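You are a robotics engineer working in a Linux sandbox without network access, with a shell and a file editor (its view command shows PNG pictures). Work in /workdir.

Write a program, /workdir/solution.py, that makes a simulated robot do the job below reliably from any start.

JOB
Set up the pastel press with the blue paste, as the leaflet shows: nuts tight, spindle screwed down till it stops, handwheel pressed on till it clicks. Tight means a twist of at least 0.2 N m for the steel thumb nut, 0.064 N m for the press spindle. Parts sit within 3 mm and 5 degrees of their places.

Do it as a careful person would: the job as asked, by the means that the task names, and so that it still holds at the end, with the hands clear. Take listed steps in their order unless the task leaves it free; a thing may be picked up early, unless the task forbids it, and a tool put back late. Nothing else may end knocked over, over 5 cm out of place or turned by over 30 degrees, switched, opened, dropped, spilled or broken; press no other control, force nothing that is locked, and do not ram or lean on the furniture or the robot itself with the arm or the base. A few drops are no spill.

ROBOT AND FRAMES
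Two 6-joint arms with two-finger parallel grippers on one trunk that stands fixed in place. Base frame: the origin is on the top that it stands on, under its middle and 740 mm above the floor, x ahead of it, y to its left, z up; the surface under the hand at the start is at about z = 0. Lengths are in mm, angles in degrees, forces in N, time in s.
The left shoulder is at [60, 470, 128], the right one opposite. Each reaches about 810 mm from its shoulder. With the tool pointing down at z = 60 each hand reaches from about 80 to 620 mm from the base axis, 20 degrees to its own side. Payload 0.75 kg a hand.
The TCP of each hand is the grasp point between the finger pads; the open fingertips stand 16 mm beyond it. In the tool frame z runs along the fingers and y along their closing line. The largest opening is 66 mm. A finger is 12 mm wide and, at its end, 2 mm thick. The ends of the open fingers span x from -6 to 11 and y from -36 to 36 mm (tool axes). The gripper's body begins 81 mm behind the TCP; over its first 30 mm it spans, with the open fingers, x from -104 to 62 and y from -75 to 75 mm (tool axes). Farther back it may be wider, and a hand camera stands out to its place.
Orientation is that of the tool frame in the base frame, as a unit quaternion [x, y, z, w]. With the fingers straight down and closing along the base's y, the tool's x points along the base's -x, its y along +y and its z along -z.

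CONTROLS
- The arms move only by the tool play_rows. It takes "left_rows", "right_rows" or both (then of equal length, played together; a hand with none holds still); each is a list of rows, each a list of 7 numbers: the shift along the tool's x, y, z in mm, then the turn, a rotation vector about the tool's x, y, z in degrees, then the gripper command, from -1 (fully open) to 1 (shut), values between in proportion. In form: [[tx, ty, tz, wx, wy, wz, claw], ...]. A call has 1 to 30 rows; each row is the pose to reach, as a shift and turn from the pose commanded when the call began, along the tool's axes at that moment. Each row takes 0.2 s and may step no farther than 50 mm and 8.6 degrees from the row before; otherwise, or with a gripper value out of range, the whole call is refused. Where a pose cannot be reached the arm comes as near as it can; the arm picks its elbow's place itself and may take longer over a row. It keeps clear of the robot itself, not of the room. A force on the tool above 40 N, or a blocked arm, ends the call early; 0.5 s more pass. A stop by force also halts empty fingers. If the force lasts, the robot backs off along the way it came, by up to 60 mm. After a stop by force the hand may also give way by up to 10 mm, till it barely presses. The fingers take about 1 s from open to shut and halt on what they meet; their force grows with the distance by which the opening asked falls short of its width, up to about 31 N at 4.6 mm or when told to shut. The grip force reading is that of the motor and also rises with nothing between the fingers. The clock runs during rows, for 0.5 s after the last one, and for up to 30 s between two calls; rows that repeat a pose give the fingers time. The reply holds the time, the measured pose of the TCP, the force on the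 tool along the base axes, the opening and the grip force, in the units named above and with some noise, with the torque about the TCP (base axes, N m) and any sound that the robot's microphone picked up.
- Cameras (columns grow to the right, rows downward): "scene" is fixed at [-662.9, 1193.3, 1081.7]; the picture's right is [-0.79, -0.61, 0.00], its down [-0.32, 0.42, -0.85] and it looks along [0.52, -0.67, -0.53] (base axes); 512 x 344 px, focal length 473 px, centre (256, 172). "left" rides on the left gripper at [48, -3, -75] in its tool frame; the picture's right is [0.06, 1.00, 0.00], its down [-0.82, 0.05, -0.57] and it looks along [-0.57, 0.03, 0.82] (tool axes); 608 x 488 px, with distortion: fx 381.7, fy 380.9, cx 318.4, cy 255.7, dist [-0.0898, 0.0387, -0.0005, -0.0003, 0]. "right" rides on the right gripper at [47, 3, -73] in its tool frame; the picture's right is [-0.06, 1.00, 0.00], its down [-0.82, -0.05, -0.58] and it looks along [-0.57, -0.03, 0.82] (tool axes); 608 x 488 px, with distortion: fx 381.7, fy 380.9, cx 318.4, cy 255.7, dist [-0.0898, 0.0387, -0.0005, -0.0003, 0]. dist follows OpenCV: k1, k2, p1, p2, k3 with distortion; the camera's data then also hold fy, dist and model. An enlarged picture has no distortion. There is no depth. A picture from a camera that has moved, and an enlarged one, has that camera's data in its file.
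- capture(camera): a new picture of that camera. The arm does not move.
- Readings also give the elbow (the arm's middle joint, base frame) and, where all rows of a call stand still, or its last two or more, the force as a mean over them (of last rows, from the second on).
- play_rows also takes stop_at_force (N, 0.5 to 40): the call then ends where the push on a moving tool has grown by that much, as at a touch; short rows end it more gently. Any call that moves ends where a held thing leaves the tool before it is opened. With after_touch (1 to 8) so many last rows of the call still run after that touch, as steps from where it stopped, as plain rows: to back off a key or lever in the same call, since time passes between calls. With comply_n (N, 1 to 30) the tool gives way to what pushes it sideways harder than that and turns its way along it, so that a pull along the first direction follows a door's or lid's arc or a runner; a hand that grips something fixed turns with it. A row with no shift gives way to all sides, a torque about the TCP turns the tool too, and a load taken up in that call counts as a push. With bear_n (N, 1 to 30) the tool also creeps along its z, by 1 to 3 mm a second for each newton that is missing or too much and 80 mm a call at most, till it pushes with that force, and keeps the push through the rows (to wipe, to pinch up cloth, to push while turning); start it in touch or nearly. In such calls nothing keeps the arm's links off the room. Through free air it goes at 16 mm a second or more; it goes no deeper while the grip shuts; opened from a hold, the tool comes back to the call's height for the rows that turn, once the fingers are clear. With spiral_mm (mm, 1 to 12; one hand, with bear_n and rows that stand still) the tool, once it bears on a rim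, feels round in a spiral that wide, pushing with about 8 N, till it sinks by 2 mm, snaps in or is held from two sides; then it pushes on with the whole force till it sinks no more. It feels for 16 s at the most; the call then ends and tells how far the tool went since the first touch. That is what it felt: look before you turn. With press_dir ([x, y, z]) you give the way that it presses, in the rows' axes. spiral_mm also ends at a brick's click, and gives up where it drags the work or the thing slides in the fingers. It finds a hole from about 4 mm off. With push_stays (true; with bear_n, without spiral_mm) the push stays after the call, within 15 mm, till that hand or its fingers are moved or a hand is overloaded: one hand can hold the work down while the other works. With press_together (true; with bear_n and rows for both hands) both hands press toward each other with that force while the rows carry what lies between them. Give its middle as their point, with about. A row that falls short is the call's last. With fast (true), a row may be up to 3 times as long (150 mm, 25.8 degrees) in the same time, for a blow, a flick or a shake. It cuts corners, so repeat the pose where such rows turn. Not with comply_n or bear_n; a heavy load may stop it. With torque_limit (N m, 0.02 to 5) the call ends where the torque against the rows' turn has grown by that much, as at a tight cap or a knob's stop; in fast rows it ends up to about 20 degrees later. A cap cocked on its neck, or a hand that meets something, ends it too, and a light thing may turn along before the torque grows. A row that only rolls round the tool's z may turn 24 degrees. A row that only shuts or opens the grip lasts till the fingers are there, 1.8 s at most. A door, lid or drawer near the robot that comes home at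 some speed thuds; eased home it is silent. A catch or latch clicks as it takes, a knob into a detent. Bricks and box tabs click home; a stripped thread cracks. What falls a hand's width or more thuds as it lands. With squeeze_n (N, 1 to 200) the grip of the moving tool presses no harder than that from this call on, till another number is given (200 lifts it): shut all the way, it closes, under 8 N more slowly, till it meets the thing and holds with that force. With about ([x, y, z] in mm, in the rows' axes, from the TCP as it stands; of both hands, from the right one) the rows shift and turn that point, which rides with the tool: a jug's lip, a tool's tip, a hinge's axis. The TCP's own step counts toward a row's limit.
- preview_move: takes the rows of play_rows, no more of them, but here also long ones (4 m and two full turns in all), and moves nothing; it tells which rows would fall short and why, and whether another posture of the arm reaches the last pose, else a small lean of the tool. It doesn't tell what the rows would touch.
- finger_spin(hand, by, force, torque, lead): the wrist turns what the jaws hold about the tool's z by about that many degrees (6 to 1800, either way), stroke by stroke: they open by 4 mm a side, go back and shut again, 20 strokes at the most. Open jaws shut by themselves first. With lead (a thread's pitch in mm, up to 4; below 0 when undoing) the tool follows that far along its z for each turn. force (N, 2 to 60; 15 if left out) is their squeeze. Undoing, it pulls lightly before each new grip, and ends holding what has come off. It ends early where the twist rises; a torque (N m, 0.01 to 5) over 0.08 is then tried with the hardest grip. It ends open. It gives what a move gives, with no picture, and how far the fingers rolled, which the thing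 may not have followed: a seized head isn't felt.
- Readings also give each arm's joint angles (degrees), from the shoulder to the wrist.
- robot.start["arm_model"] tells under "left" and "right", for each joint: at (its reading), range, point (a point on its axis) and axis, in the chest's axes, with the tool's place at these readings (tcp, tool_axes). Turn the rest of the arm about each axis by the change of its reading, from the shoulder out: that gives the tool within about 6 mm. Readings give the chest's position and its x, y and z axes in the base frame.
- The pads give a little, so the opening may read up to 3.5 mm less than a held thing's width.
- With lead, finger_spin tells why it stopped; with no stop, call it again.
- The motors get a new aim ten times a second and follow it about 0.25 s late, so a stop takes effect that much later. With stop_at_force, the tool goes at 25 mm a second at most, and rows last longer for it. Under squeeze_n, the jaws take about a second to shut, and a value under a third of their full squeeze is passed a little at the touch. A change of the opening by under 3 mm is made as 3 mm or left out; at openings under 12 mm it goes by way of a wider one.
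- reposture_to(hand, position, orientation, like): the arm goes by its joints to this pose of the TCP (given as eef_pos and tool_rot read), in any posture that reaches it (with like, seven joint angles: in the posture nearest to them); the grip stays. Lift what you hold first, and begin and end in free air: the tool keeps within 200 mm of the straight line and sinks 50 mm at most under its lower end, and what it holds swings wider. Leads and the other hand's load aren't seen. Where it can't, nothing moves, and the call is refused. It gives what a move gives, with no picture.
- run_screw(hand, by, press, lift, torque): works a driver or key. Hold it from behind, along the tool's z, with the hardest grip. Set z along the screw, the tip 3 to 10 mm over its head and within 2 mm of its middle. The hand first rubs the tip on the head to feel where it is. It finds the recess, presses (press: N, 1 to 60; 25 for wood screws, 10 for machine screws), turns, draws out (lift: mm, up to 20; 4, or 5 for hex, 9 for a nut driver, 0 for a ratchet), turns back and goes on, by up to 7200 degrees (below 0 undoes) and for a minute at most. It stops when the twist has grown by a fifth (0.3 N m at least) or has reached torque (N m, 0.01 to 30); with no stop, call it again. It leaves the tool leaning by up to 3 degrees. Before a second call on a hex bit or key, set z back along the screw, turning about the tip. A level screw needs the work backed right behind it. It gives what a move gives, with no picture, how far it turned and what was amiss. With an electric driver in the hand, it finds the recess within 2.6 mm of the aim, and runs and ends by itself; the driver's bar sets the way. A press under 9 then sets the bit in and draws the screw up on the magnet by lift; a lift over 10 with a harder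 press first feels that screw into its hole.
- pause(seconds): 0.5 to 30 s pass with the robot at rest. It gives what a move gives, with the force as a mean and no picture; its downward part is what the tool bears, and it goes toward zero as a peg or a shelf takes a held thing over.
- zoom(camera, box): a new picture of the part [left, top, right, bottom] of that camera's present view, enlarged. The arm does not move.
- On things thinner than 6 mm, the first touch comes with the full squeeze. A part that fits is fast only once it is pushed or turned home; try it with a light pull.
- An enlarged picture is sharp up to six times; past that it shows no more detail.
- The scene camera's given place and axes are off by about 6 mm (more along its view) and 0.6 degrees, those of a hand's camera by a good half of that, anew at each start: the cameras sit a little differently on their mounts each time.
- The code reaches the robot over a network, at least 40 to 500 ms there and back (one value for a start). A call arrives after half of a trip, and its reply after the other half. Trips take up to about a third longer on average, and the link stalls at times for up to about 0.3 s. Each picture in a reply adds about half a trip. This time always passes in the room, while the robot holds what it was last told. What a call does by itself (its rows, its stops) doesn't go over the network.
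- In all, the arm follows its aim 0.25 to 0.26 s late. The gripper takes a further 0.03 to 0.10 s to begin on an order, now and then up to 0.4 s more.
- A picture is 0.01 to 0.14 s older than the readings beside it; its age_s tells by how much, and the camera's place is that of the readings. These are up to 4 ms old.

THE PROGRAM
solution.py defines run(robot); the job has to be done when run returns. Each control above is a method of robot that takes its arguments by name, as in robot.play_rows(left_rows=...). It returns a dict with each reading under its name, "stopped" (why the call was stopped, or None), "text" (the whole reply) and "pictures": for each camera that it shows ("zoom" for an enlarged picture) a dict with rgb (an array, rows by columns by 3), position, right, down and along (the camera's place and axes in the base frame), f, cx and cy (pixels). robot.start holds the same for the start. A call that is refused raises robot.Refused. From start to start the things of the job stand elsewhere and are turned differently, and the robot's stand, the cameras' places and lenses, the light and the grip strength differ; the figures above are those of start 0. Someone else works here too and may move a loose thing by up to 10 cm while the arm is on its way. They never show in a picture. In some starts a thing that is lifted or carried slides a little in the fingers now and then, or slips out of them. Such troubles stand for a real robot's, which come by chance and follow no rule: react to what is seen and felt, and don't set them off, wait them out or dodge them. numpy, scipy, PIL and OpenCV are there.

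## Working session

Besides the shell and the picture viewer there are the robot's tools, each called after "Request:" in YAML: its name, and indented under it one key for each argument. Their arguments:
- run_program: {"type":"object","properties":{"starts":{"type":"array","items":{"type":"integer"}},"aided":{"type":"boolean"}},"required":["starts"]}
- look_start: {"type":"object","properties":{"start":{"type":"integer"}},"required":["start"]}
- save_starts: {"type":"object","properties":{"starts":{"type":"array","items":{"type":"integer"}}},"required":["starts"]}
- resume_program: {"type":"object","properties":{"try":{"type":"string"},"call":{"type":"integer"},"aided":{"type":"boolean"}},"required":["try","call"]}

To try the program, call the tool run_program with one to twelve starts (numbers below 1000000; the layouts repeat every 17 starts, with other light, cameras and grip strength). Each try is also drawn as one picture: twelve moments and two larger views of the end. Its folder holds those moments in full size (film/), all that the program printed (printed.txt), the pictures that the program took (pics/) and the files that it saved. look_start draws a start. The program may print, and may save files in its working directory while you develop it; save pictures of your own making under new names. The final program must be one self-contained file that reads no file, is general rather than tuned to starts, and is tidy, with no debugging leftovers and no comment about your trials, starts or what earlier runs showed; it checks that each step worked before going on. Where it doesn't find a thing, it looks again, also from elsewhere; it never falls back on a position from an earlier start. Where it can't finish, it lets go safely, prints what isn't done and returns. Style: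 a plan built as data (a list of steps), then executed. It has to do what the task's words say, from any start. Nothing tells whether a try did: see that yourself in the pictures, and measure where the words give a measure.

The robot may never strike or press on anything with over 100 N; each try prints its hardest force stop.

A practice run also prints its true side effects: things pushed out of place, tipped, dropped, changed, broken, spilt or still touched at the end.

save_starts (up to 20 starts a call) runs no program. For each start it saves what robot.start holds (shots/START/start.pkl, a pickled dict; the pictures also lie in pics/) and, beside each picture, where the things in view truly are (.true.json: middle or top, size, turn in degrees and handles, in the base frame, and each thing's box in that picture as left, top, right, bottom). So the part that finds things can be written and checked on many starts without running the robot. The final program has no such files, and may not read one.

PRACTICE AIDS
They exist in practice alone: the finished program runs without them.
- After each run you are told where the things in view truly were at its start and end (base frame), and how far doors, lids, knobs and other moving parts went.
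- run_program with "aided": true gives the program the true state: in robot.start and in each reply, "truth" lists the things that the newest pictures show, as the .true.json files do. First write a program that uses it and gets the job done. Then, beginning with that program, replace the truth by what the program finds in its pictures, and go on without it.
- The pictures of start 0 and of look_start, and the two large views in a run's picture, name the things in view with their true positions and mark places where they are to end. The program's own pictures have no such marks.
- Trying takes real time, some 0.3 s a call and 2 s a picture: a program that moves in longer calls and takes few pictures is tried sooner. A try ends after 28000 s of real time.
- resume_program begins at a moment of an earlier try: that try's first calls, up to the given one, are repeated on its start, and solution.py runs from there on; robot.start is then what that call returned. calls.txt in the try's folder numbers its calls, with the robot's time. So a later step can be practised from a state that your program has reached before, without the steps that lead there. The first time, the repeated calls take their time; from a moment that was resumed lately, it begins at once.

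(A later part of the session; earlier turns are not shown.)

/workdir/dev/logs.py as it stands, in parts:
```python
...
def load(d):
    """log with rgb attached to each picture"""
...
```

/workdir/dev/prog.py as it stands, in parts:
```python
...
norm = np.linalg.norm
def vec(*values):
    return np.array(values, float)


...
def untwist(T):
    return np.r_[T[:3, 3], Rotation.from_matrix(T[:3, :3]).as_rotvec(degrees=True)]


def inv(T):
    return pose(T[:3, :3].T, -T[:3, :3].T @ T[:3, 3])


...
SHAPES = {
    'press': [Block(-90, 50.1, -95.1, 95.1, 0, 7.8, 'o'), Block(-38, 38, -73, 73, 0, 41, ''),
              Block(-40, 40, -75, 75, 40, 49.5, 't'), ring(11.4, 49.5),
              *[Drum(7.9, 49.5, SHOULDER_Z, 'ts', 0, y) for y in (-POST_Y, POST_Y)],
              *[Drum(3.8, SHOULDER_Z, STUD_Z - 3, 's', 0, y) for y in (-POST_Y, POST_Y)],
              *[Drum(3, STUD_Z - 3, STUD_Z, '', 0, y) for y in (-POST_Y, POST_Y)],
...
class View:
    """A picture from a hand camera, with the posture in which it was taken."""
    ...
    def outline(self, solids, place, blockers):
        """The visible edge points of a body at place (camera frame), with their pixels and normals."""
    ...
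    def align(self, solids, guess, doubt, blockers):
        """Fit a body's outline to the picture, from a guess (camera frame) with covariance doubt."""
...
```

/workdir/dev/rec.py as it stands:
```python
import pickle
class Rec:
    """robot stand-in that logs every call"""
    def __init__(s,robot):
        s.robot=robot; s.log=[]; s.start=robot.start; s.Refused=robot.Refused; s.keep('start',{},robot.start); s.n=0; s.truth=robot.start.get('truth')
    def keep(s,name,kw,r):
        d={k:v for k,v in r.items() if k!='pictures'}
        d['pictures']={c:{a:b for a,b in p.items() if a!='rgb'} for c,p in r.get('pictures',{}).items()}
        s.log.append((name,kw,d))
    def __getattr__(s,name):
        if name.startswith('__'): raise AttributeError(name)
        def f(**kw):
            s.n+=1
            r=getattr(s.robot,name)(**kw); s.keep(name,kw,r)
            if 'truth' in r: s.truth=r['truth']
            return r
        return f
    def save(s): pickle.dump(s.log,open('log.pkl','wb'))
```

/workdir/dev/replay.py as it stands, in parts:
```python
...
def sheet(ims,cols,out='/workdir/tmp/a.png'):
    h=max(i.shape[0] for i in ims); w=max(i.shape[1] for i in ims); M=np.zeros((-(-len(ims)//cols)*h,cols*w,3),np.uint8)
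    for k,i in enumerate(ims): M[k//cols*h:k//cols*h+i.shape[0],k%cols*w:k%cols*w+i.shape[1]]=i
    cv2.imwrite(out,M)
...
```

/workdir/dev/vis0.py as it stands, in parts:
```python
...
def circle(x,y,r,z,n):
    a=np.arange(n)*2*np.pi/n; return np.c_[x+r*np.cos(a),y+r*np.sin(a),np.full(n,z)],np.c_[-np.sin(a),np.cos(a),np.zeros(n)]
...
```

```bash
cd /workdir && cat src/30_view.py src/40_calib.py
```

```text
# ---------------------------------------------------------------- pictures

Fit = namedtuple('Fit', 'pose weight slope score count')


def ramp(value, low, high):
    return np.clip((value - low) / (high - low), 0, 1)


def sample(image, pixels, border=cv2.BORDER_REPLICATE):
    pixels = pixels.astype(np.float32)
    return cv2.remap(image, pixels[..., 0], pixels[..., 1], cv2.INTER_LINEAR, borderMode=border)


class View:
    """A picture from a hand camera, with the posture in which it was taken."""

    def __init__(self, picture, model, joints, opening):
        self.rgb, self.model, self.joints = picture['rgb'], model, joints
        self.focal = vec(picture['f'], picture.get('fy', picture['f']))
        self.centre = vec(picture['cx'], picture['cy']) - 0.5
        self.lens = np.array(picture.get('dist', np.zeros(5)), float)
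        self.fingers = [Finger(opening, 1), Finger(opening, -1)]
        self.robot = []

    @property
    def smooth(self):
        return cv2.GaussianBlur(self.rgb.astype(np.float32), (0, 0), 0.7)

    @property
    @lru_cache(maxsize=6)
    def lab(self):
        return cv2.cvtColor(self.smooth / 255, cv2.COLOR_RGB2Lab)

    @property
    @lru_cache(maxsize=2)
    def colours(self):
        """Maps from 0 to 1 of where the picture has each named colour, judged against the table's own."""
        return colour_maps(self.smooth, self.open_pixels())

    @property
    def tool(self):
        return self.model.tool(self.joints)

    @property
    def camera(self):
        return self.tool @ self.model.mount

    def project(self, points):
        xy = points[..., :2] / np.maximum(points[..., 2:], 1.0)
        r2 = np.minimum((xy ** 2).sum(-1, keepdims=True), 2.0)
        x, y = np.clip(xy[..., :1], -2, 2), np.clip(xy[..., 1:], -2, 2)
        k1, k2, p1, p2 = self.lens[:4]
        skew = np.concatenate([2 * p1 * x * y + p2 * (r2 + 2 * x * x), p1 * (r2 + 2 * y * y) + 2 * p2 * x * y], -1)
        return (xy * (1 + k1 * r2 + k2 * r2 * r2) + skew) * self.focal + self.centre

    def rays(self, pixels):
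        K = np.array([(self.focal[0], 0, self.centre[0]), (0, self.focal[1], self.centre[1]), (0, 0, 1)])
        xy = cv2.undistortPoints(np.array(pixels, float).reshape(-1, 1, 2), K, self.lens).reshape(-1, 2)
        return np.c_[xy, np.ones(len(xy))]

    def on_level(self, pixels, height):
        """Where the rays through the pixels meet a level plane."""
        camera = self.camera
        rays = self.rays(pixels) @ camera[:3, :3].T
        return camera[:3, 3] + rays * (height - camera[2, 3]) / np.minimum(rays[:, 2:], -0.05)

    def sees(self, points, blockers):
        """Which points (camera frame) are in the picture and behind none of the (solids, pose) blockers."""
        pixels = self.project(points)
        seen = (points[:, 2] > 20) & (pixels > 4).all(1) & (pixels < np.subtract(self.rgb.shape[1::-1], 5)).all(1)
        for solids, place in blockers:
            back = inv(place)
            local = apply(back, points[seen])
            seen[seen] = ~np.any([solid.hides(local, back[:3, 3] - local) for solid in solids], 0)
        return seen

    def outline(self, solids, place, blockers):
        """The visible edge points of a body at place (camera frame), with their pixels and normals."""
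        step = max(0.6, 3.0 * norm(place[:3, 3]) / self.focal[0])
        lines = [line for solid in solids for line in solid.edges(inv(place)[:3, 3], step)]
        points, tangents = (np.vstack(column) for column in zip(*lines))
        own = [(solids, place)] if solids is not self.fingers else []
        seen = self.sees(apply(place, points), own + blockers)
        points, tangents = points[seen], tangents[seen]
        pixels = self.project(apply(place, points))
        normals = (self.project(apply(place, points + 0.1 * tangents)) - pixels)[:, ::-1] * (1, -1)
        return points, pixels, normals / (norm(normals, axis=1, keepdims=True) + 1e-12)

    def find_edges(self, pixels, normals, reach):
        """For each pixel, the distance along its normal to the likeliest edge, and how distinct that is."""
        steps = np.arange(-reach - 2, reach + 3)
        along = pixels[:, None] + steps[:, None] * normals[:, None]
        sideways = normals[:, None, ::-1] * (1.5, -1.5)
        profile = sum(sample(self.lab, along + k * sideways) for k in (-1, 0, 1)) / 3
        contrast = norm(profile[:, 2:] - profile[:, :-2], axis=-1)
        a, b, c = contrast[:, :-2], contrast[:, 1:-1], contrast[:, 2:]
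        peaks = np.where((b >= a) & (b > c), b, 0)
        offsets = steps[2:-2] + np.clip(0.5 * (a - c) / np.minimum(a - 2 * b + c, -1e-6), -0.5, 0.5)
        best = range(len(peaks)), (np.minimum(peaks, 12) * np.exp(-(offsets / reach) ** 2)).argmax(1)
        return offsets[best], ramp(peaks[best], 1.2, 6.0)

    def best_shift(self, pixels, normals, reach):
        """The shift in the picture, within reach, that lays an outline best on the edges."""
        steps = np.arange(-reach, reach + 0.1, 1.5)
        shifts = np.stack(np.meshgrid(steps, steps), -1).reshape(-1, 2)
        every = max(1, len(pixels) // 120)
        moved, across = pixels[::every] + shifts[:, None], 1.5 * normals[::every]
        contrast = norm(sample(self.lab, moved + across) - sample(self.lab, moved - across), axis=-1)
        return shifts[(np.minimum(contrast, 12).mean(1) * (1 - 0.1 * (shifts ** 2).sum(1) / reach ** 2)).argmax()]

    def edge_effect(self, place, points, normals):
        """How far each edge point moves along its normal (pixels) with a twist of its body."""
        seen = apply(place, points)
        pull = normals * self.focal / seen[:, 2:]
        pull = np.c_[pull, -(pull * seen[:, :2]).sum(1) / seen[:, 2]] @ place[:3, :3]
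        return np.c_[pull, np.radians(np.cross(points, pull))]

    def align(self, solids, guess, doubt, blockers):
        """Fit a body's outline to the picture, from a guess (camera frame) with covariance doubt."""
        firmness = np.linalg.inv(doubt + 1e-6 * np.eye(6))
        place, fit = guess, Fit(guess, np.zeros((6, 6)), np.zeros(6), 0.0, 0)
        points, pixels, normals = self.outline(solids, place, blockers)
        if len(points) < 12:
            return fit
        J = self.edge_effect(place, points, normals)
        spread = np.sqrt(np.percentile((J @ doubt * J).sum(1), 85))
        if spread > 1.5:
            move = normals @ self.best_shift(pixels, normals, min(3 * spread, 45))
            place = place @ twist(np.linalg.solve(J.T @ J * 4 / len(J) + firmness, J.T @ move * 4 / len(J)))
        for reach in [r for r in (12, 9, 6) if r < spread] + [4, 3, 2, 2]:
            points, pixels, normals = self.outline(solids, place, blockers)
            if len(points) < 12:
                break
            offsets, strength = self.find_edges(pixels, normals, reach)
            J, move = self.edge_effect(place, points, normals), np.zeros(6)
            drift = firmness @ untwist(inv(guess) @ place)
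            for scale in (0.6, 0.4, 0.3, 0.3):
                weights = strength / (1 + ((offsets - J @ move) / (scale * reach)) ** 2) ** 2 / (0.35 * reach) ** 2
                weight = J.T * weights @ J
                move = np.linalg.solve(weight + firmness, J.T @ (weights * offsets) - drift)
            place, misses = place @ twist(move), offsets - J @ move
            score = ((abs(misses) < 1.0) & (strength > 0.2)).mean()
            fit = Fit(place, weight, J.T @ (weights * misses), score, len(points))
        return fit

    def from_above(self, colour, xs, ys, height):
        """A colour map laid on a level grid, and the weight that the view has at each of its cells."""
        coarse = np.meshgrid(xs.reshape(-1, 4).mean(1), ys.reshape(-1, 4).mean(1), height, indexing='ij')
        points = apply(inv(self.camera), np.concatenate(coarse, -1))
        nearness = np.clip(points[..., 2:], 0, 1) * (300 / norm(points, axis=-1, keepdims=True)) ** 3
        fine = cv2.resize(np.dstack([self.project(points), nearness]).astype(np.float32), (len(ys), len(xs)))
        return [fine[..., 2] * sample(self.colours[name], fine, cv2.BORDER_CONSTANT) for name in (colour, 'room')]

    def open_pixels(self):
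        """A map of where the picture shows the room and not the fingers."""
        height, width = self.rgb.shape[:2]
        grid = np.stack(np.meshgrid(np.arange(1.5, width, 4), np.arange(1.5, height, 4)), -1)
        far = apply(self.model.mount, self.rays(grid) * 300)
        hidden = np.any([finger.hides(far, self.model.mount[:3, 3] - far) for finger in self.fingers], 0)
        hidden = cv2.resize(hidden.reshape(grid.shape[:2]).astype(np.uint8), (width, height))
        return 1 - cv2.dilate(hidden, np.ones((7, 7), np.uint8)).astype(np.float32)


def colour_maps(rgb, room):
    logs = np.log(rgb + 4)
    tones = np.stack([logs[..., 0] - logs[..., 1], logs[..., 2] - logs[..., 1], logs[..., 1]], -1)
    some = tones[::4, ::4][room[::4, ::4] > 0]
    table = vec(0.14, -0.29, 5.0)
    for width in (0.16, 0.1, 0.07):
        near = (norm(some[:, :2] - table[:2], axis=1) < width) & (some[:, 2] > 4.0)
        if near.sum() > 100:
            table = np.median(some[near], 0)
    red, blue, light = np.moveaxis(tones - table.astype(np.float32), -1, 0)
    colourless = ramp(blue, 0.6, 0.5) * ramp(red, -0.25, -0.18)
    plain = colourless * ramp(blue - red, 0.14, 0.24)
    maps = {
        'room': 1.0,
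        'table': ramp(np.hypot(red, blue), 0.16, 0.1) * ramp(light, -0.9, -0.7),
        'green': ramp(red, -0.18, -0.25) * ramp(blue, 0.5, 0.4) * ramp(blue, 0.03, 0.1),
        'plain': plain,
        'grey': plain * ramp(light, -0.65, -0.45),
        'black': colourless * ramp(blue - red, 0.03, 0.13) * ramp(light, -0.25, -0.7),
        'blue': ramp(blue, 0.55, 0.75),
        'red': ramp(red, 0.35, 0.5),
        'brass': ramp(blue, -0.35, -0.6) * ramp(red, 0.55, 0.4),
        'wood': ramp(red, 0.04, 0.08) * ramp(red, 0.45, 0.35) * ramp(blue, -0.45, -0.3),
    }
    return {name: (value * room).astype(np.float32) for name, value in maps.items()}


# ---------------------------------------------------------------- calibration

Sighting = namedtuple('Sighting', 'model joints thing pose weight slope')


class Calibration:
    """A joint estimate of both arms' errors and of where the things on the table stand.

    It is the least-squares fit to all sightings; one whose thing is None shows the arm's own fingers.
    """
    SCATTER = vec(0.2, 0.2, 0.25, 0.04, 0.04, 0.04)

    def __init__(self, models):
        self.models, self.things, self.sightings = list(models), [], []
        self.covariance = np.diag(np.tile(ArmModel.SPREAD.ravel() ** 2, 2))

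    def predict(self, model, joints, thing):
        """Where the camera should see a thing, and how that changes with each unknown."""
        tool = model.tool(joints)
        place = tool if thing is None else thing.pose
        effect = np.zeros((6, 60 + 3 * len(self.things)))
        first = 30 * self.models.index(model)
        effect[:, first:first + 30] = -model.error_effect(joints, place[:3, 3], thing is None)
        carrier = self.things[0] if thing is not None and thing.state == 'fitted' else thing
        if carrier in self.things:
            first = 60 + 3 * self.things.index(carrier)
            effect[:, first:first + 3] = frame_effect(shift(*carrier.at), place[:3, 3])[:, (0, 1, 5)]
        return inv(tool @ model.mount) @ place, np.kron(np.eye(2), place[:3, :3].T) @ effect

    def expect(self, view, thing):
        """Where a view should show a thing, with the covariance of that."""
        place, effect = self.predict(view.model, view.joints, thing)
        return place, effect @ self.covariance @ effect.T + np.diag(self.SCATTER ** 2) * 9

    def add(self, view, thing, fit):
        if thing is not None and thing not in self.things:
            self.things.append(thing)
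        scatter = self.SCATTER * (1 if thing is None or thing.kind == 'press' else vec(2, 2, 6, 100, 100, 5))
        kept = np.eye(6) - fit.weight @ np.linalg.inv(fit.weight + np.diag(scatter ** -2.0))
        self.sightings.append(Sighting(view.model, view.joints, thing, fit.pose, kept @ fit.weight, kept @ fit.slope))
        self.solve()

    def forget(self, thing):
        """Keep what a thing has told about the arms, but no longer say where it is."""
        if thing in self.things:
            stand_in = Thing(thing.kind, thing.pose)
            self.things[self.things.index(thing)] = stand_in
            self.sightings = [s._replace(thing=stand_in) if s.thing is thing else s for s in self.sightings]

    def solve(self):
        firmness = np.r_[np.tile(ArmModel.SPREAD.ravel() ** -2.0, 2), np.full(3 * len(self.things), 1e-3)]
        for index, thing in enumerate(self.things):
            if is_round(thing) and tilt(thing.pose) < 5:
                firmness[62 + 3 * index] = 1e6
        for iteration in range(8):
            normal = np.diag(firmness)
            pull = -firmness * np.r_[np.ravel([m.errors for m in self.models]), np.zeros(3 * len(self.things))]
            for s in self.sightings:
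                place, effect = self.predict(s.model, s.joints, s.thing)
                miss = untwist(inv(s.pose) @ place)
                belief = 1 / (1 + miss @ s.weight @ miss / 40) if iteration > 1 or s is not self.sightings[-1] else 1
                normal += belief * effect.T @ s.weight @ effect
                pull += belief * effect.T @ (s.slope - s.weight @ miss)
            self.covariance = np.linalg.inv(normal)
            change = self.covariance @ pull
            for model, part in zip(self.models, change[:60].reshape(2, 5, 6)):
                model.errors += part
            for thing, (x, y, yaw) in zip(self.things, change[60:].reshape(-1, 3)):
                thing.pose = shift(*thing.at) @ flat(x, y, yaw) @ pose(thing.pose[:3, :3])
            if iteration > 1 and abs(change).max() < 0.02:
                break


def is_round(thing):
    return isinstance(thing.solids[0], Drum)
```

```bash
cd /workdir && cat src/50_arm.py src/55_room.py
```

```text
# ---------------------------------------------------------------- moving an arm

WIDE_OPEN = 66.0


def eased(count):
    """Shares of the way for so many rows, starting and ending gently."""
    speeds = np.minimum(np.minimum(np.arange(count), np.arange(count)[::-1]) + 0.7, 3)
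    return np.cumsum(speeds) / speeds.sum()


def row_count(start, end, step, angle=7.5):
    change = untwist(inv(start) @ end)
    return max(norm(change[:3]) / step, norm(change[3:]) / angle)


class Arm:
    """One arm: what it reads, what it was last told, and how to make it truly follow."""
    SAG = vec(0, -0.185, -0.04, 0, 0, 0)
    FRICTION = vec(0.12, 0.85, 0.25, 0.1, 0.17, 0.15)

    def __init__(self, side, robot, readings):
        self.side, self.robot, self.readings = side, robot, readings
        self.signs = vec(-1, 1, 1, -1, 1, -1) if side == 'left' else np.ones(6)
        self.model = ArmModel(side, np.eye(4))
        self.command = self.model.read_tool(self.joints)
        self.model.read_mount = inv(self.command) @ camera_pose(robot.start['pictures'][side])
        self.claw = 1 - 2 * min(self.opening / WIDE_OPEN, 1)
        self.trim, self.sense = np.zeros(6), np.zeros(6)
        self.touching = False
        self.held, self.hold = None, None

    def reading(self, name):
        return np.array(self.readings[f'{self.side}_{name}'], float)

    @property
    def joints(self):
        read_tool = pose(Rotation.from_quat(self.reading('tool_rot')).as_matrix(), self.reading('eef_pos'))
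        return self.model.sharpened(np.delete(self.reading('joint angles'), 2) * self.signs, read_tool)

    @property
    def tool(self):
        return self.model.tool(self.joints)

    @property
    def opening(self):
        return float(self.reading('width'))

    def call(self, control, **arguments):
        reply = getattr(self.robot, control)(**arguments)
        self.readings.update(reply)
        return reply

    def look(self):
        picture = self.robot.capture(camera=self.side)['pictures'][self.side]
        read_tool = camera_pose(picture) @ inv(self.model.read_mount)
        return View(picture, self.model, self.model.sharpened(self.joints, read_tool, 0.02), self.opening)

    def lead(self, joints, sense):
        """How far the motors' aim has to lie beyond the joints when these turn in the given sense."""
        return self.trim + self.SAG * gravity_torques(joints) + self.FRICTION * sense

    def anchor(self):
        """Tell the arm in absolute terms to stay where it is, so that its command is known exactly."""
        aim = self.joints + self.lead(self.joints, 0)[0]
        command = self.model.read_tool(aim)
        try:
            self.call('reposture_to', hand=self.side, position=command[:3, 3].tolist(),
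                      orientation=Rotation.from_matrix(command[:3, :3]).as_quat().tolist(),
                      like=np.insert(aim * self.signs, 2, 0).tolist())
        except self.robot.Refused:
            return
        self.command, self.sense = command, np.zeros(6)

    def play(self, commands, **options):
        """Command tool poses, a row for each. Tells whether the arm went all the way."""
        poses = [self.command]
        for command in commands:
            count, last = int(row_count(poses[-1], command, 48, 8.3)) + 1, poses[-1]
            poses += [between(last, command, (k + 1) / count) for k in range(count)]
        for chunk in np.array_split(poses[1:], (len(poses) + 28) // 30):
            rows = [[*untwist(inv(self.command) @ command).tolist(), float(self.claw)] for command in chunk]
            reply = self.call('play_rows', **{f'{self.side}_rows': rows}, **options)
            self.command = chunk[-1]
            if reply['stopped'] or 'out of reach' in reply['text']:
                self.command, self.touching = self.model.read_tool(self.joints), True
                return False
        return True

    def sweep(self, path, learning=0.4, **options):
        """Follow rows of joint angles, leading each joint by its sag and friction."""
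        joints = self.joints
        if not self.touching:
            aim = solve_joints((inv(self.model.shoulder) @ self.command)[None])[0]
            self.trim += learning * np.clip(aim - joints - self.lead(joints, self.sense)[0], -1, 1)
        senses = []
        for step in np.diff(np.vstack([joints, path]), axis=0):
            self.sense = np.clip(self.sense + step / 0.05, -1, 1)
            senses.append(self.sense)
        self.touching = False
        return self.play([self.model.read_tool(aim) for aim in path + self.lead(path, np.array(senses))], **options)

    def line(self, target, step=20.0, learning=0.4, **options):
        """Move the tool straight to a pose, by about step mm a row."""
        start = self.tool
        shares = eased(int(row_count(start, target, step) + 2.5))
        return self.sweep(self.model.joints_for([between(start, target, s) for s in shares]), learning, **options)

    def settle(self, target, point=(0, 0, 0), within=(0.6, 1.5, 0.8), tries=6):
        """Nudge the tool till a point of it lies as at the target: within mm sideways, mm in height and degrees."""
        for attempt in range(tries + 1):
            tool = self.tool
            miss = apply(target, point) - apply(tool, point)
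            misses = vec(norm(miss[:2]), abs(miss[2]), norm(untwist(inv(tool) @ target)[3:]))
            good = misses < np.multiply(within, 1 + 0.1 * attempt)
            if good.all() or attempt == tries:
                return misses
            goal = shift(*miss * (1, 1, not good[1])) @ tool if good[2] else target
            self.sweep(self.model.joints_for([goal]), 1.0)

    def set_jaws(self, opening):
        """Choose the opening that the jaws take during the next move."""
        self.claw = 1 - 2 * np.clip(opening / WIDE_OPEN, 0, 1)

    def jaws(self, opening, **options):
        self.set_jaws(opening)
        self.play([self.command], **options)


def camera_pose(picture):
    axes = np.array([picture[name] for name in ('right', 'down', 'along')], float).T
    return pose(Rotation.from_matrix(axes).as_matrix(), picture['position'])


# ---------------------------------------------------------------- keeping clear

HAND = [Block(-17, 17, -76, 76, -101, -74), Block(-29, 29, -34, 34, -101, -73), Block(-38, 18, -20, 38, -135, -100),
        Block(-114, -60, -23, 23, -140, -96), Block(-60, -38, -14, 14, -125, -100), Block(28, 62, -12, 12, -100, -72),
        Drum(34, -230, -135)]
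FOREARM, UPPER_ARM = Block(-26, 26, -38, 38, -20, 320), Block(-25, 85, -50, 50, 0, 325)
HAND_POINTS = np.vstack([solid.hull() for solid in HAND])
FAR = 60.0


def distances(things, points):
    """For each point, how far it is from the nearest of the things."""
    nearest = np.full(len(points), 2 * FAR)
    for thing in things:
        local = apply(inv(thing.pose), points)
        for solid in thing.solids:
            middle, half, radius = solid.bounds()
            x, y, z = (abs(local - middle) - half).T
            side = np.hypot(np.maximum(x, 0), np.maximum(y, 0)) + np.minimum(np.maximum(x, y), 0) - radius
            nearest = np.minimum(nearest, np.hypot(np.maximum(side, 0), np.maximum(z, 0))
                                 + np.minimum(np.maximum(side, z), 0))
    return nearest


def cloud_distances(things, cloud, frames):
    """For each frame, how far a cloud of points that rides with it is from the things, up to FAR."""
    cells, cell_of = np.unique(np.floor(cloud / 36), axis=0, return_inverse=True)
    middles = np.einsum('fij,cj->fci', frames[:, :3, :3], cells * 36 + 18) + frames[:, None, :3, 3]
    rough = distances(things, middles.reshape(-1, 3)).reshape(len(frames), -1)
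    frame, point = np.nonzero((rough - 32 < np.minimum(rough.min(1, keepdims=True) + 32, FAR))[:, cell_of.ravel()])
    nearest = np.full(len(frames), FAR)
    points = np.einsum('pij,pj->pi', frames[frame, :3, :3], cloud[point]) + frames[frame, :3, 3]
    np.minimum.at(nearest, frame, distances(things, points))
    return nearest


class Room:
    """All that is known to stand in the arms' way, and ways round it."""

    def __init__(self, arms):
        self.arms = arms
        footing = [Drum(105, 0, 22), Drum(68, 0, 85), Drum(58, 0, 190), Block(-210, 0, -50, 50, 0, 50)]
        self.things = [Thing('arm base', shift(*at[:2], 0), 'fixed', footing) for at in SHOULDERS.values()]
        self.things += [Thing('mast foot', np.eye(4), 'fixed', [Drum(52, 0, 32), Drum(42, 0, 85)]),
                        Thing('mast', shift(0, 0, 60) @ turn(0, -18, 0), 'fixed', [Drum(28, 0, 600)])]

    def all(self, kind, state=None):
        return [thing for thing in self.things if thing.kind == kind and state in (None, thing.state)]

    def gap_round(self, thing, ignoring=()):
        """How far a thing stands from all others."""
        others = [other for other in self.things if other.state != 'held' and other not in (thing, *ignoring)]
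        return distances(others, apply(thing.pose, np.vstack([solid.hull() for solid in thing.solids]))).min()

    def has_space_for(self, thing):
        return self.gap_round(thing) > -2.5

    def obstacles(self, arm, ignoring=()):
        things = [thing for thing in self.things if thing.state != 'held' and thing not in ignoring]
        for other in self.arms:
            if other is not arm:
                frames = other.model.frames(other.joints)[0]
                hand = [Block(-114, 62, -76, 76, -230, -72), Block(-28, 28, -62, 62, -72, 17)]
                things += [Thing('arm', frames[link], 'fixed', solids)
                           for link, solids in ((1, [UPPER_ARM]), (2, [FOREARM]), (5, hand))]
        return things

    def clearance(self, arm, path, opening, ignoring=(), load=None):
        """For each posture of a path, how far hand, forearm and load are from the things and the table."""
        frames, things = arm.model.frames(path), self.obstacles(arm, ignoring)
        clouds = [HAND_POINTS, Finger(opening, 1).hull(), Finger(opening, -1).hull()]
        over_table = (frames[:, 5, 2, :3] @ HAND_POINTS.T).min(1) + frames[:, 5, 2, 3]
        return np.min([cloud_distances(things, np.vstack(clouds + ([] if load is None else [load])), frames[:, 5]),
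                       cloud_distances(things, FOREARM.hull(), frames[:, 2]), over_table], 0)

    def lifted(self, arm, joints):
        """Postures with the tool higher up, drawn in toward the shoulder where it has to be."""
        tool, postures = arm.model.tool(joints), [joints]
        inward = turn(0, 0, joints[0])[:3, 0] * -1
        for height in (tool[2, 3] + 60, 190, 280, 350, 410):
            options = arm.model.joints_for([shift(*inward * pull + UP * (height - tool[2, 3])) @ tool
                                            for pull in (0, 30, -40, 60, 100, 150, 200, 260)])
            if height > tool[2, 3] + 30:
                postures += list(options[joint_room(options) > 1][:1])
        return postures

    def route(self, arm, goal, margin):
        """Postures through which an arm can swing to a goal, keeping the margin wherever its two ends allow."""
        load = None if arm.held is None else apply(arm.hold, np.vstack([s.hull() for s in arm.held.solids]))
        lowest = vec(0, 0, 17)[None] if load is None else load
        opening = max(arm.opening, (1 - arm.claw) * WIDE_OPEN / 2)
        ends = np.array([arm.joints, goal])
        shortfalls = {}

        def room_along(path):
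            tools = arm.model.frames(path)[:, 5]
            over_table = (tools[:, 2, :3] @ lowest.T).min(1) + tools[:, 2, 3]
            return tools[:, :3, 3], np.minimum(self.clearance(arm, path, opening, load=load), over_table)

        def shortfall(start, end):
            key = (*start, *end)
            if key not in shortfalls:
                places, room = room_along(np.linspace(start, end, 2 + int(swing_rows(start, end) * 2.5)))
                wanted = (end_room + 0.2 * norm(places[:, None] - end_places, axis=2)).min(1)
                shortfalls[key] = max(0.0, (np.minimum(wanted, margin) - 1 - room).max())
            return shortfalls[key]

        end_places, end_room = room_along(ends)
        high = [[]] + [[vec(waist, -15, 85, 0, 105, np.clip(ends[:, 5].mean(), -140, 140)) for waist in waists]
                       for waists in ([ends[:, 0].mean()], ends[:, 0])]
        routes = [[ends[0], up, *over, down, goal]
                  for up in self.lifted(arm, ends[0]) for down in self.lifted(arm, goal) for over in high]
        lengths = [sum(rows + 3 * (rows > 0) for rows in map(swing_rows, stops, stops[1:])) for stops in routes]
        best, best_cost, best_lack = None, np.inf, np.inf
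        for index in np.argsort(lengths):
            stops, lack = routes[index], 0.0
            for start, end in zip(stops, stops[1:]):
                if lengths[index] + 6 * lack < best_cost:
                    lack = max(lack, shortfall(start, end))
            if lengths[index] + 6 * lack < best_cost:
                best, best_cost, best_lack = stops, lengths[index] + 6 * lack, lack
        if best_lack > margin * 0.6:
            raise Trouble(f'there is no clear way for the {arm.side} arm')
        return best

    def travel(self, arm, goal, margin=28.0):
        """Swing an arm to a posture, round all that is in the way."""
        stops = self.route(arm, goal, margin)
        path = [start + share * (end - start) for start, end in zip(stops, stops[1:]) if (start != end).any()
                for share in eased(int(swing_rows(start, end) + 3))]
        if not arm.sweep(np.array(path + [goal])):
            raise Trouble(f'the {arm.side} arm was stopped on its way')


def swing_rows(start, end):
    """How many rows at full speed a swing between two postures takes."""
    tools = link_frames(np.linspace(start, end, 5))[:, 5]
    cosines = ((tools[1:, :3, :3] * tools[:-1, :3, :3]).sum((1, 2)) - 1) / 2
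    turned = np.degrees(np.arccos(min(cosines.min() + 1e-9, 1)))
    return 4 * max(norm(np.diff(tools[:, :3, 3], axis=0), axis=1).max() / 44, turned / 7.8)
```

```bash
cd /workdir && cat src/60_eyes.py; cat solution.py
```

```text
# ---------------------------------------------------------------- finding things

DOWN = pose(np.diag([-1.0, 1.0, -1.0]))
REST = vec(0, -25, 95, 0, 105, 0)
SURVEY = [*(vec(waist, 12, 55, 0, 78, 160) for waist in (38, 56, 74)),
          *(vec(waist, -12, 82, 0, 80, 160) for waist in (96, 76, 57, 38, 19, -4))]
TABLE, TABLE_BACK, CELL = ((-130, 720), (-680, 620)), ((330, 660), (-400, 780)), 2.5


def own_side(arm, joints):
    """A posture of the right arm, mirrored for the left one."""
    return joints * arm.signs


def face_filter(face, yaw):
    """A filter that answers 1 where a face is all of its colour and what lies round it is not."""
    reach = np.ceil((np.hypot(face.x, face.y) + face.radius + 12) / CELL)
    x, y = np.mgrid[-reach:reach + 1, -reach:reach + 1] * CELL
    local = abs(np.dstack([x, y]) @ turn(0, 0, yaw)[:2, :2]) - (face.x, face.y)
    outside = norm(np.maximum(local, 0), axis=-1) + np.minimum(local.max(-1), 0) - face.radius
    outside = np.maximum(outside, face.hole - np.hypot(x, y))
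    within, around = outside <= 0, (outside > 1.5) & (outside < 10)
    return (within / within.sum() - around / around.sum()).astype(np.float32)


def likely_places(kinds, views, window):
    """For each kind, the places on the table whose colours suit it, best first, each with the filter's answer."""
    xs, ys = (low + CELL * np.arange(4 * int((high - low) / CELL / 4)) for low, high in window)
    sums = {kind: np.zeros((2, len(xs), len(ys)), np.float32) for kind in kinds}
    for view in views:
        for kind in sums:
            sums[kind] += view.from_above(FACES[kind].colour, xs, ys, FACES[kind].height)
    places = {kind: [] for kind in sums}
    for kind, (coloured, weight) in sums.items():
        face, shares = FACES[kind], coloured / (weight + 0.02)
        yaws = [0] if face.radius else range(0, 90 if face.x == face.y else 180, 6)
        if face.colour == 'table':
            yaws, shares = np.arange(-30, 31, 1.5), ramp(shares, 0.7, 0.3)
        answers = np.array([cv2.filter2D(shares, -1, face_filter(face, yaw), borderType=cv2.BORDER_REPLICATE)
                            for yaw in yaws])
        best = answers.max(0)
        while len(places[kind]) < 20 and best.max() > 0.25:
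            i, j = np.unravel_index(best.argmax(), best.shape)
            places[kind].append((standing(kind, xs[i], ys[j], yaws[answers[:, i, j].argmax()]), best[i, j]))
            cv2.circle(best, (int(j), int(i)), int((20 + 0.3 * max(face.x, face.y)) / CELL), 0, -1)
    return places


class Eyes:
    """Looks with the hands' cameras, and keeps the room and the calibration up to date."""

    def __init__(self, arms, room):
        self.arms, self.room = arms, room
        self.calibration = Calibration(arm.model for arm in arms)
        self.views = []

    @property
    def press(self):
        return self.calibration.things[0]

    def look(self, arm):
        view = arm.look()
        view.robot = [thing for thing in self.room.obstacles(arm) if thing.kind == 'arm']
        self.views.append(view)
        return view

    def look_from(self, arm, joints, margin=28.0):
        self.room.travel(arm, joints, margin)
        return self.look(arm)

    def blockers(self, view, but=None):
        """All that may hide something in a view, as solids with their pose in the camera's frame."""
        back = inv(view.camera)
        things = [thing for thing in self.room.things + view.robot if thing is not but and thing.kind != 'unseen']
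        return [(view.fingers, inv(view.model.mount))] + [(thing.solids, back @ thing.pose) for thing in things]

    def measure(self, view, thing):
        """Fit a thing's outline where the view should show it."""
        return view.align(thing.solids, *self.calibration.expect(view, thing), self.blockers(view, thing))

    def sight(self, view, thing, least=0.6):
        """Measure a thing and learn from that. Tells whether it was there."""
        fit = self.measure(view, thing)
        if fit.score >= least and fit.count >= 25:
            self.calibration.add(view, thing, fit)
            return True
        return False

    def sight_fingers(self, view):
        """Learn how the camera sits on the hand. Tells whether the fingers were made out."""
        guess, doubt = self.calibration.expect(view, None)
        fit = max((view.align(view.fingers, shift(0, 0, depth) @ guess, doubt, []) for depth in range(-16, 17, 2)),
                  key=lambda fit: fit.score)
        if fit.score > 0.9:
            self.calibration.add(view, None, fit)
        return fit.score > 0.9

    def judge(self, thing, views):
        """How well a supposed thing fits the views that show it best; it is moved to where they put it."""
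        def shown(view):
            place = inv(view.camera) @ thing.pose
            if not view.sees(apply(place, thing.solids[0].bounds()[:1]), []).all():
                return 0
            return len(view.outline(thing.solids, place, self.blockers(view, thing))[0])
        nearest = sorted(views, key=lambda view: norm(view.camera[:3, 3] - thing.at))[:16]
        doubt = vec(2.5, 2.5, 0.4, 0.1, 0.1, 0 if is_round(thing) else 3)
        scores, moves = [], []
        for view in sorted(nearest, key=shown)[-4:]:
            guess = inv(view.camera) @ thing.pose
            fit = view.align(thing.solids, guess, np.diag(doubt ** 2), self.blockers(view, thing))
            if fit.count >= 20:
                scores.append(fit.score)
                moves.append(untwist(inv(guess) @ fit.pose))
        if not scores:
            return 0.0
        move = np.median(moves, 0)
        thing.pose = thing.pose @ twist(move * (doubt > 0.5))
        return np.mean(scores * ramp(norm((moves - move)[:, :2], axis=1), 6, 2))

    def find(self, kinds, views, window=TABLE):
        """Look through the views for things of these kinds; those that are found are added to the room."""
        rated = []
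        for kind, places in likely_places(kinds, views, window).items():
            places = [(thing, answer) for thing, answer in places if self.room.has_space_for(thing)]
            rated += [(self.judge(thing, views), answer, thing)
                      for thing, answer in places[:3 + kinds.count(kind)] if answer > 0.5 * places[0][1]]
        wanted, found = list(kinds), []
        self.rated = rated
        for score, answer, thing in sorted(rated, key=lambda entry: -entry[0] - entry[1]):
            if thing.kind in wanted and score > 0.52 and self.room.has_space_for(thing):
                wanted.remove(thing.kind)
                found.append(thing)
                self.room.things.append(thing)
        return found

    def viewpoints(self, arm, target, distance):
        """Postures from which the camera sees a point clear of the fingers."""
        eye = arm.model.mount[:3, 3] + distance * turn(0, -17, 0)[:3, 2]
        outward = shift(*target) @ turn(0, 0, heading(target - SHOULDERS[arm.side]))
        joints = arm.model.joints_for([outward @ turn(side, -lean, 0) @ turn(0, 0, roll) @ DOWN @ shift(*-eye)
                                       for lean in (0, 20, 40, 55) for side in (-20, 0, 20)
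                                       for roll in range(-150, 151, 30)])
        return joints[joint_room(joints) > 3]

    def spot_press(self, view):
        """Fit the press to a view without trusting the camera's pose."""
        count, labels, stats, _ = cv2.connectedComponentsWithStats((view.colours['green'] > 0.5).astype(np.uint8))
        fits, doubt = [], np.diag(vec(14, 14, 10, 2.5, 2.5, 2.5) ** 2)
        for label in 1 + np.argsort(-stats[1:, cv2.CC_STAT_AREA])[:2]:
            ground = view.on_level(np.argwhere(labels == label)[::5, ::-1], 25)
            (x, y), sides, _ = cv2.minAreaRect(ground[:, :2].astype(np.float32))
            if 110 < min(sides) and max(sides) < 290:
                fits += [view.align(SHAPES['press'], inv(view.camera) @ flat(x, y, yaw) @ shift(20, 0, 0), doubt,
                                    self.blockers(view)[:1]) for yaw in range(-15, 16, 5)]
        fit = max(fits, key=lambda fit: fit.score, default=None)
        if fit is None or fit.score < 0.72 or fit.count < 100:
            return False
        if not self.calibration.things:
            seen = view.camera @ fit.pose
            self.calibration.things.append(Thing('press', flat(*seen[:2, 3], heading(seen[:, 0])), 'fixed'))
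            self.room.things.append(self.press)
        self.calibration.add(view, self.press, fit)
        return True

    def calibrate(self, arm):
        """Look at the press from those postures that tell most about the arm's errors."""
        options = np.vstack([self.viewpoints(arm, apply(self.press.pose, (-10, 0, 60)), d) for d in (290, 350)])
        options = options[self.room.clearance(arm, options, WIDE_OPEN) > 45]
        for _ in range(6):
            def worth(joints):
                effect = self.calibration.predict(arm.model, joints, self.press)[1] / Calibration.SCATTER[:, None]
                news = np.linalg.slogdet(np.eye(6) + effect @ self.calibration.covariance @ effect.T)[1]
                return news / (25 + swing_rows(here, joints))
            here = arm.joints
            view = self.look_from(arm, max(options, key=worth), 35)
            if not self.sight(view, self.press):
                self.spot_press(view)

    def survey(self, kinds):
        """Look over the whole table with both hands, and calibrate them on the way."""
        unseen = Thing('unseen', np.eye(4), 'fixed', [Block(-200, 900, -900, 900, 0, 185),
                                                      Block(430, 900, -250, 900, 0, 268), Block(700, 900, -900, 900, 0, 900)])
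        self.room.things.append(unseen)
        for arm in self.arms:
            arm.anchor()
        self.room.travel(self.arms[1], REST, 35)
        for arm in self.arms:
            views = [self.look_from(arm, own_side(arm, joints), 35) for joints in SURVEY]
            any(self.sight_fingers(view) for view in views)
            for view in views:
                self.spot_press(view)
            if self.calibration.things:
                self.calibrate(arm)
            self.room.travel(arm, REST, 35)
        if {s.model for s in self.calibration.sightings if s.thing} != {arm.model for arm in self.arms}:
            raise Trouble('the press was not seen')
        self.room.things.remove(unseen)
        for leaflet, _ in likely_places(['leaflet'], self.views, TABLE_BACK)['leaflet'][:1]:
            self.room.things.append(leaflet)
        self.room.things.append(Thing('wall', self.press.pose, 'fixed', [Block(425, 900, -900, 900, 0, 900)]))
        self.find(kinds, self.views)


import sys; sys.path.insert(0,'/workdir/dev')
from replay import *
from rec import Rec
PARTS=['holder','tray','die','barrel','slug','piston','yoke','nut','nut','spindle','handwheel']
def run(robot):
    r=Rec(robot); readings=dict(r.start)
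    arms,room,eyes,truth=calibrated('/workdir/runs/015_start1')
    for a in arms: a.robot=r; a.readings=readings; a.anchor()
    room.things.append(likely_places(['leaflet'],eyes.views,TABLE_BACK)['leaflet'][0][0]); found=eyes.find(PARTS,eyes.views); shots=[]
    def shoot(a,th,target,size,q):
        v=eyes.look_from(a,q); c=v.project(apply(inv(v.camera),target)); h=max(41,size*381/norm(v.camera[:3,3]-target))
        c=np.clip(c,(h*1.246,h),(608-h*1.246,488-h))
        p=r.zoom(camera=a.side,box=[int(x) for x in (c[0]-h*1.246,c[1]-h,c[0]+h*1.246,c[1]+h)])['pictures']['zoom']
        cam=v.camera@inv(a.model.read_tool(v.joints)@a.model.read_mount)@camera_pose(p)
        shots.append((th.kind,th.pose,cam,p))
    try:
        for th in found+[eyes.press]:
            a=arms[int(th.at[1]<0)]; top=max(s.z1 for s in th.solids); target=th.at+(0,0,top/2)
            size=norm(np.vstack([s.hull() for s in th.solids])-(0,0,top/2),axis=1).max()*1.05
            if th.kind=='press': target=apply(th.pose,(-40,0,25)); size=50
            o=eyes.viewpoints(a,target,210); o=o[room.clearance(a,o,66)>25]
            cams=a.model.frames(o)[:,5]@a.model.mount; el=np.degrees(np.arcsin((cams[:,2,3]-target[2])/210))
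            others=[t for t in room.things if t is not th]
            free=np.array([distances(others,np.linspace(c[:3,3],target,20)).min()>22 for c in cams])
            az=np.array([abs(heading(target-c[:3,3])) for c in cams])*(th.kind=='press')
            for want in (15,55): shoot(a,th,target,size,o[np.argmin(abs(el-want)+30*~free+az)])
            if th.kind in ('holder','piston'): room.travel(a,REST)
    finally: r.save(); pickle.dump(shots,open('shots.pkl','wb'))
```

```bash
cd /workdir && cat dev/rec.py dev/replay.py dev/logs.py tools/build.sh tools/mont.py; cat tmp/t3.py; cat tmp/t4.py; ls runs/016_start1
```

```text
import pickle
class Rec:
    """robot stand-in that logs every call"""
    def __init__(s,robot):
        s.robot=robot; s.log=[]; s.start=robot.start; s.Refused=robot.Refused; s.keep('start',{},robot.start); s.n=0; s.truth=robot.start.get('truth')
    def keep(s,name,kw,r):
        d={k:v for k,v in r.items() if k!='pictures'}
        d['pictures']={c:{a:b for a,b in p.items() if a!='rgb'} for c,p in r.get('pictures',{}).items()}
        s.log.append((name,kw,d))
    def __getattr__(s,name):
        if name.startswith('__'): raise AttributeError(name)
        def f(**kw):
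            s.n+=1
            r=getattr(s.robot,name)(**kw); s.keep(name,kw,r)
            if 'truth' in r: s.truth=r['truth']
            return r
        return f
    def save(s): pickle.dump(s.log,open('log.pkl','wb'))
import sys; sys.path[:0]=['/workdir/dev','/workdir/tools']
import numpy as np, cv2, logs, time
from prog import *
np.set_printoptions(precision=2,suppress=True,linewidth=220)
KIND={'catch tray':'tray','brass die':'die','steel barrel':'barrel','blue paste slug':'slug','white piston':'piston','red yoke':'yoke','steel thumb nut':'nut','press spindle':'spindle','black handwheel':'handwheel','press leaflet':'leaflet'}
class Fake:
    class Refused(Exception): pass
    def capture(s,camera): return s.next
def replay(d,upto=None):
    """arms, room, eyes with all views of a run loaded; truth as (kind, x, y, yaw)"""
    log=logs.load(d); f=Fake(); f.start=log[0][2]; readings=dict(f.start)
    arms=[Arm(s,f,readings) for s in ('left','right')]; room=Room(arms); eyes=Eyes(arms,room); truth={}
    for i,(n,kw,r) in enumerate(log):
        if upto and len(eyes.views)>=upto: break
        for t in r.get('truth',[]):
            if t['name'] in KIND: truth[(KIND[t['name']],*t['centre'][:2])]=t['yaw']
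        if n=='capture':
            f.next=r; v=eyes.look(arms[kw['camera']=='right']); v.file=r['pictures'][kw['camera']]['file']; v.truth=r.get('truth',[]); v.call=i
        elif n!='preview_move': readings.update(r)
    return arms,room,eyes,[(*k,v) for k,v in truth.items()]
def draw(view,items,scale=1.0,crop=None):
    im=cv2.resize(view.rgb[:,:,::-1],None,fx=scale,fy=scale,interpolation=cv2.INTER_CUBIC).copy()
    for solids,place,c in items:
        _,px,_=view.outline(solids,place,[(view.fingers,inv(view.model.mount))] if solids is not view.fingers and view.focal[0]<450 else [])
        for u in px: cv2.circle(im,tuple(np.round(((u+.5)*scale-.5)*8).astype(int)),int(4*max(1,scale/2)),c,-1,cv2.LINE_AA,3)
    if crop is not None:
        (x,y),h=crop; im=cv2.getRectSubPix(im,(int(2*h*scale),int(2*h*scale)),(float(x*scale),float(y*scale)))
    return im
def sheet(ims,cols,out='/workdir/tmp/a.png'):
    h=max(i.shape[0] for i in ims); w=max(i.shape[1] for i in ims); M=np.zeros((-(-len(ims)//cols)*h,cols*w,3),np.uint8)
    for k,i in enumerate(ims): M[k//cols*h:k//cols*h+i.shape[0],k%cols*w:k%cols*w+i.shape[1]]=i
    cv2.imwrite(out,M)
PAL={'table':(90,130,150),'green':(0,200,0),'grey':(255,255,255),'blue':(255,0,0),'red':(0,0,255),'brass':(0,220,255),'black':(160,0,160),'wood':(0,100,255)}
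def classes(v):
    out=np.zeros(v.rgb.shape,np.float32)
    for k,c in PAL.items():
        m=v.colours[k][...,None]; out=out*(1-m)+m*np.array(c)
    return out.astype(np.uint8)
import pickle,os
def calibrated(d,fresh=False):
    arms,room,eyes,truth=replay(d,30)
    f=d+'/cal.pkl'
    if os.path.exists(f) and not fresh:
        P,E,S=pickle.load(open(f,'rb')); press=Thing('press',P,'fixed'); eyes.calibration.things.append(press); room.things.append(press)
        for a,e in zip(arms,E): a.model.errors[:len(e)]=e
        eyes.calibration.sightings=[Sighting(arms[k].model,j,press if t else None,*r) for k,j,t,*r in S]; eyes.calibration.solve()
        return arms,room,eyes,truth
    for a in arms:
        V=[v for v in eyes.views if v.model is a.model]
        any(eyes.sight_fingers(v) for v in V)
        for v in V[:9]: eyes.spot_press(v)
        for v in V[9:]:
            if not eyes.sight(v,eyes.press): print('sight failed',v.file,eyes.spot_press(v))
    pickle.dump((eyes.press.pose,[a.model.errors for a in arms],[(int(s.model is arms[1].model),s.joints,s.thing is not None,s.pose,s.weight,s.slope) for s in eyes.calibration.sightings]),open(f,'wb'))
    return arms,room,eyes,truth
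def true_thing(t):
    k,x,y,yaw=t
    return Thing(k,flat(x,y,yaw+(90 if k=='tray' else 0)))
import pickle,glob,cv2,os
def load(d):
    """log with rgb attached to each picture"""
    log=pickle.load(open(d+'/log.pkl','rb'))
    files=sorted(glob.glob(d+'/pics/*.png'),key=lambda f:int(os.path.basename(f).split('_')[0]))
    later=[f for f in files if not os.path.basename(f).startswith('000_')]
    k=0
    for i,(n,kw,r) in enumerate(log):
        for c,p in r['pictures'].items():
            if i==0: f=f'{d}/pics/000_{c}.png'
            else: f=later[k]; k+=1
            p['file']=f
            if os.path.exists(f): p['rgb']=cv2.imread(f)[:,:,::-1].copy()
    return log
#!/bin/sh
cd /workdir && cat src/*.py | python3 -c "import sys; print(sys.stdin.read().rstrip())" > dev/prog.py && python3 -c "import sys; sys.path.insert(0,'/workdir/dev'); import prog"
import sys, cv2, numpy as np
# usage: mont.py out cols scale files...
out,cols,sc=sys.argv[1],int(sys.argv[2]),float(sys.argv[3])
ims=[]
for f in sys.argv[4:]:
    rot=f.endswith(':r')
    if rot: f=f[:-2]
    im=cv2.imread(f)
    if rot: im=im[::-1,::-1].copy()
    im=cv2.resize(im,None,fx=sc,fy=sc,interpolation=cv2.INTER_AREA if sc<1 else cv2.INTER_CUBIC)
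    cv2.putText(im,'/'.join(f.split('/')[-3:]).replace('pics/',''),(3,12),0,0.4,(0,0,255),1)
    ims.append(im)
h=max(i.shape[0] for i in ims); w=max(i.shape[1] for i in ims)
rows=(len(ims)+cols-1)//cols
M=np.zeros((rows*h,cols*w,3),np.uint8)
for k,i in enumerate(ims):
    M[k//cols*h:k//cols*h+i.shape[0],k%cols*w:k%cols*w+i.shape[1]]=i
cv2.imwrite(out,M)
import sys; sys.path.insert(0,'dev')
from replay import *
arms,room,eyes,truth=calibrated('runs/015_start0')
log=logs.load('runs/005_start0'); ims=[]; readings=arms[0].readings; Z=[]
for n,kw,r in log:
    if 'left_eef_pos' in r: readings.update(r)
    if n=='zoom' and kw['camera']!='scene':
        a=arms[kw['camera']=='right']; p=r['pictures']['zoom']
        v=View(p,a.model,a.joints,a.opening)
        D=inv(a.model.read_tool(a.joints)@a.model.read_mount)@camera_pose(p)
        cam=v.camera@D
        best=min(truth,key=lambda t:norm(v.project(apply(inv(cam),(t[1],t[2],20)))-(304,244)))
        if best[0]=='leaflet' or norm(v.project(apply(inv(cam),(best[1],best[2],20)))-(304,244))>200: continue
        th=true_thing(best); g=inv(cam)@shift(2,1.3,0)@th.pose
        f=max((v.align(th.solids,g@shift(dx,dy,0),np.diag(vec(1,1,.6,.2,.2,1 if not is_round(th) else .001)**2),[]) for dx in (-1,0,1) for dy in (-1,0,1)),key=lambda f:f.score)
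        print(best,f.score,untwist(cam@f.pose),norm(g[:3,3]),v.focal[0]/norm(g[:3,3]))
        ims.append(draw(v,[(th.solids,f.pose,(0,255,0))],0.8)); Z.append((best[0],v,cam,f.pose))
sheet(ims,4)
import sys; sys.path.insert(0,'dev')
from replay import *
PARTS=['holder','tray','die','barrel','slug','piston','yoke','nut','nut','spindle','handwheel']
for d in sys.argv[1:]:
    arms,room,eyes,truth=calibrated(d); print(d,eyes.press.at)
    for kinds in (['leaflet'],PARTS)[:int(os.environ.get('N',2))]:
        t=time.time(); found=eyes.find(kinds,eyes.views); t=time.time()-t
        out=[]
        for sc,an,th in eyes.rated:
            at=apply(th.pose,(282,0,0))[:2] if th.kind=='leaflet' else th.at[:2]
            e=min([norm(at-vec(*k[1:3])) for k in truth if k[0]==th.kind] or [-1])
            if th in found or sc>0.42 or 0<=e<8: out.append('%s%s s%.2f a%.2f e%.0f'%('' if th in found else '(x)',th.kind[:4],sc,an,e)+(str((th.at-eyes.press.at)[:2].round()) if th.kind=='holder' else ''))
        print('  %.1fs %d/%d'%(t,len(found),len(kinds)),' | '.join(out))
calls.txt
film
film.png
log.pkl
pics
printed.txt
shots.pkl
solution.py
```

```bash
cd /workdir && cat > tmp/t6.py <<'E'
import sys; sys.path.insert(0,'dev')
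from replay import *
S=pickle.load(open('runs/016_start1/shots.pkl','rb'))
sel=[int(a) for a in sys.argv[2:]] or range(len(S)); sc=float(sys.argv[1])
ims=[]
for i in sel:
    kind,P,cam,p=S[i]
    v=View(p,None,None,66); g=inv(cam)@P
    sol=SHAPES[kind]
    f=v.align(sol,g,np.diag(vec(.5,.5,.3,.1,.1,.1)**2),[])
    print(i,kind,round(f.score,2),untwist(inv(g)@f.pose),'px/mm',round(v.focal[0]/norm(g[:3,3]),1))
    im=cv2.resize(v.rgb[:,:,::-1],None,fx=sc,fy=sc,interpolation=cv2.INTER_CUBIC).copy()
    _,px,_=v.outline(sol,f.pose,[])
    for u in px: cv2.circle(im,tuple(np.round(((u+.5)*sc-.5)*8).astype(int)),4,(0,255,0),-1,cv2.LINE_AA,3)
    cv2.putText(im,f'{i} {kind}',(3,14),0,.5,(0,0,255),1)
    ims.append(im)
sheet(ims,int(1900/(608*sc)))
E
rm -f tmp/a.png; python3 tmp/t6.py 0.6
```

```text
0 tray 0.99 [ 0.89 -0.19 -0.79  0.48  0.01 -0.05] px/mm 3.6
1 tray 0.97 [ 0.33  1.73 -1.09 -0.48  0.32 -0.03] px/mm 3.5
2 spindle 0.54 [ 0.27  0.4   0.95 -0.19  0.07  0.  ] px/mm 5.7
3 spindle 0.63 [-1.18  1.22 -0.71 -0.23 -0.14 -0.  ] px/mm 5.3
4 piston 0.32 [-0.73  0.21 -1.03 -0.03 -0.07 -0.  ] px/mm 9.0
5 piston 0.38 [ 0.03  0.92  0.27  0.13  0.04 -0.  ] px/mm 8.8
6 holder 0.66 [ 0.67 -0.81  1.34 -0.14  0.09  0.16] px/mm 5.6
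7 holder 0.62 [ 1.12 -0.13  0.75 -0.32 -0.16  0.1 ] px/mm 5.5
8 nut 0.39 [ 0.45 -0.11 -1.09  0.15  0.02 -0.  ] px/mm 10.2
9 nut 0.7 [-0.13  0.92 -1.51 -0.15 -0.04  0.  ] px/mm 10.1
10 die 0.64 [ 0.61 -0.06  0.64 -0.17 -0.29 -0.  ] px/mm 8.5
11 die 0.57 [-0.04  0.46  0.95 -0.22  0.14  0.  ] px/mm 8.3
12 nut 0.66 [ 1.47  0.84 -1.08 -0.2   0.13  0.  ] px/mm 10.3
13 nut 0.69 [ 0.14  1.01 -1.82 -0.19 -0.05 -0.  ] px/mm 10.2
14 handwheel 0.35 [ 1.58 -0.79 -1.47 -0.4  -0.02  0.  ] px/mm 7.3
15 handwheel 0.38 [ 1.42 -0.3  -1.64 -0.4   0.03  0.  ] px/mm 7.3
16 barrel 0.61 [-0.84 -0.69  0.83  0.02 -0.05 -0.  ] px/mm 4.6
17 barrel 0.61 [-0.23 -0.12 -1.78  0.38 -0.22  0.  ] px/mm 4.6
18 slug 0.83 [ 0.69 -0.51  0.12  0.01 -0.05 -0.  ] px/mm 7.6
19 slug 0.88 [-0.29  0.26  0.08 -0.04 -0.13  0.  ] px/mm 7.3
20 yoke 0.78 [ 0.51 -0.1  -2.87 -0.03  0.17  0.16] px/mm 2.7
21 yoke 0.66 [ 0.2  -0.45 -2.26 -0.23 -0.23  0.18] px/mm 2.7
22 press 0.92 [ 0.34 -0.02 -0.21  0.05 -0.05 -0.09] px/mm 3.8
23 press 0.89 [ 0.04  0.03 -0.11  0.02 -0.01 -0.  ] px/mm 3.9
```

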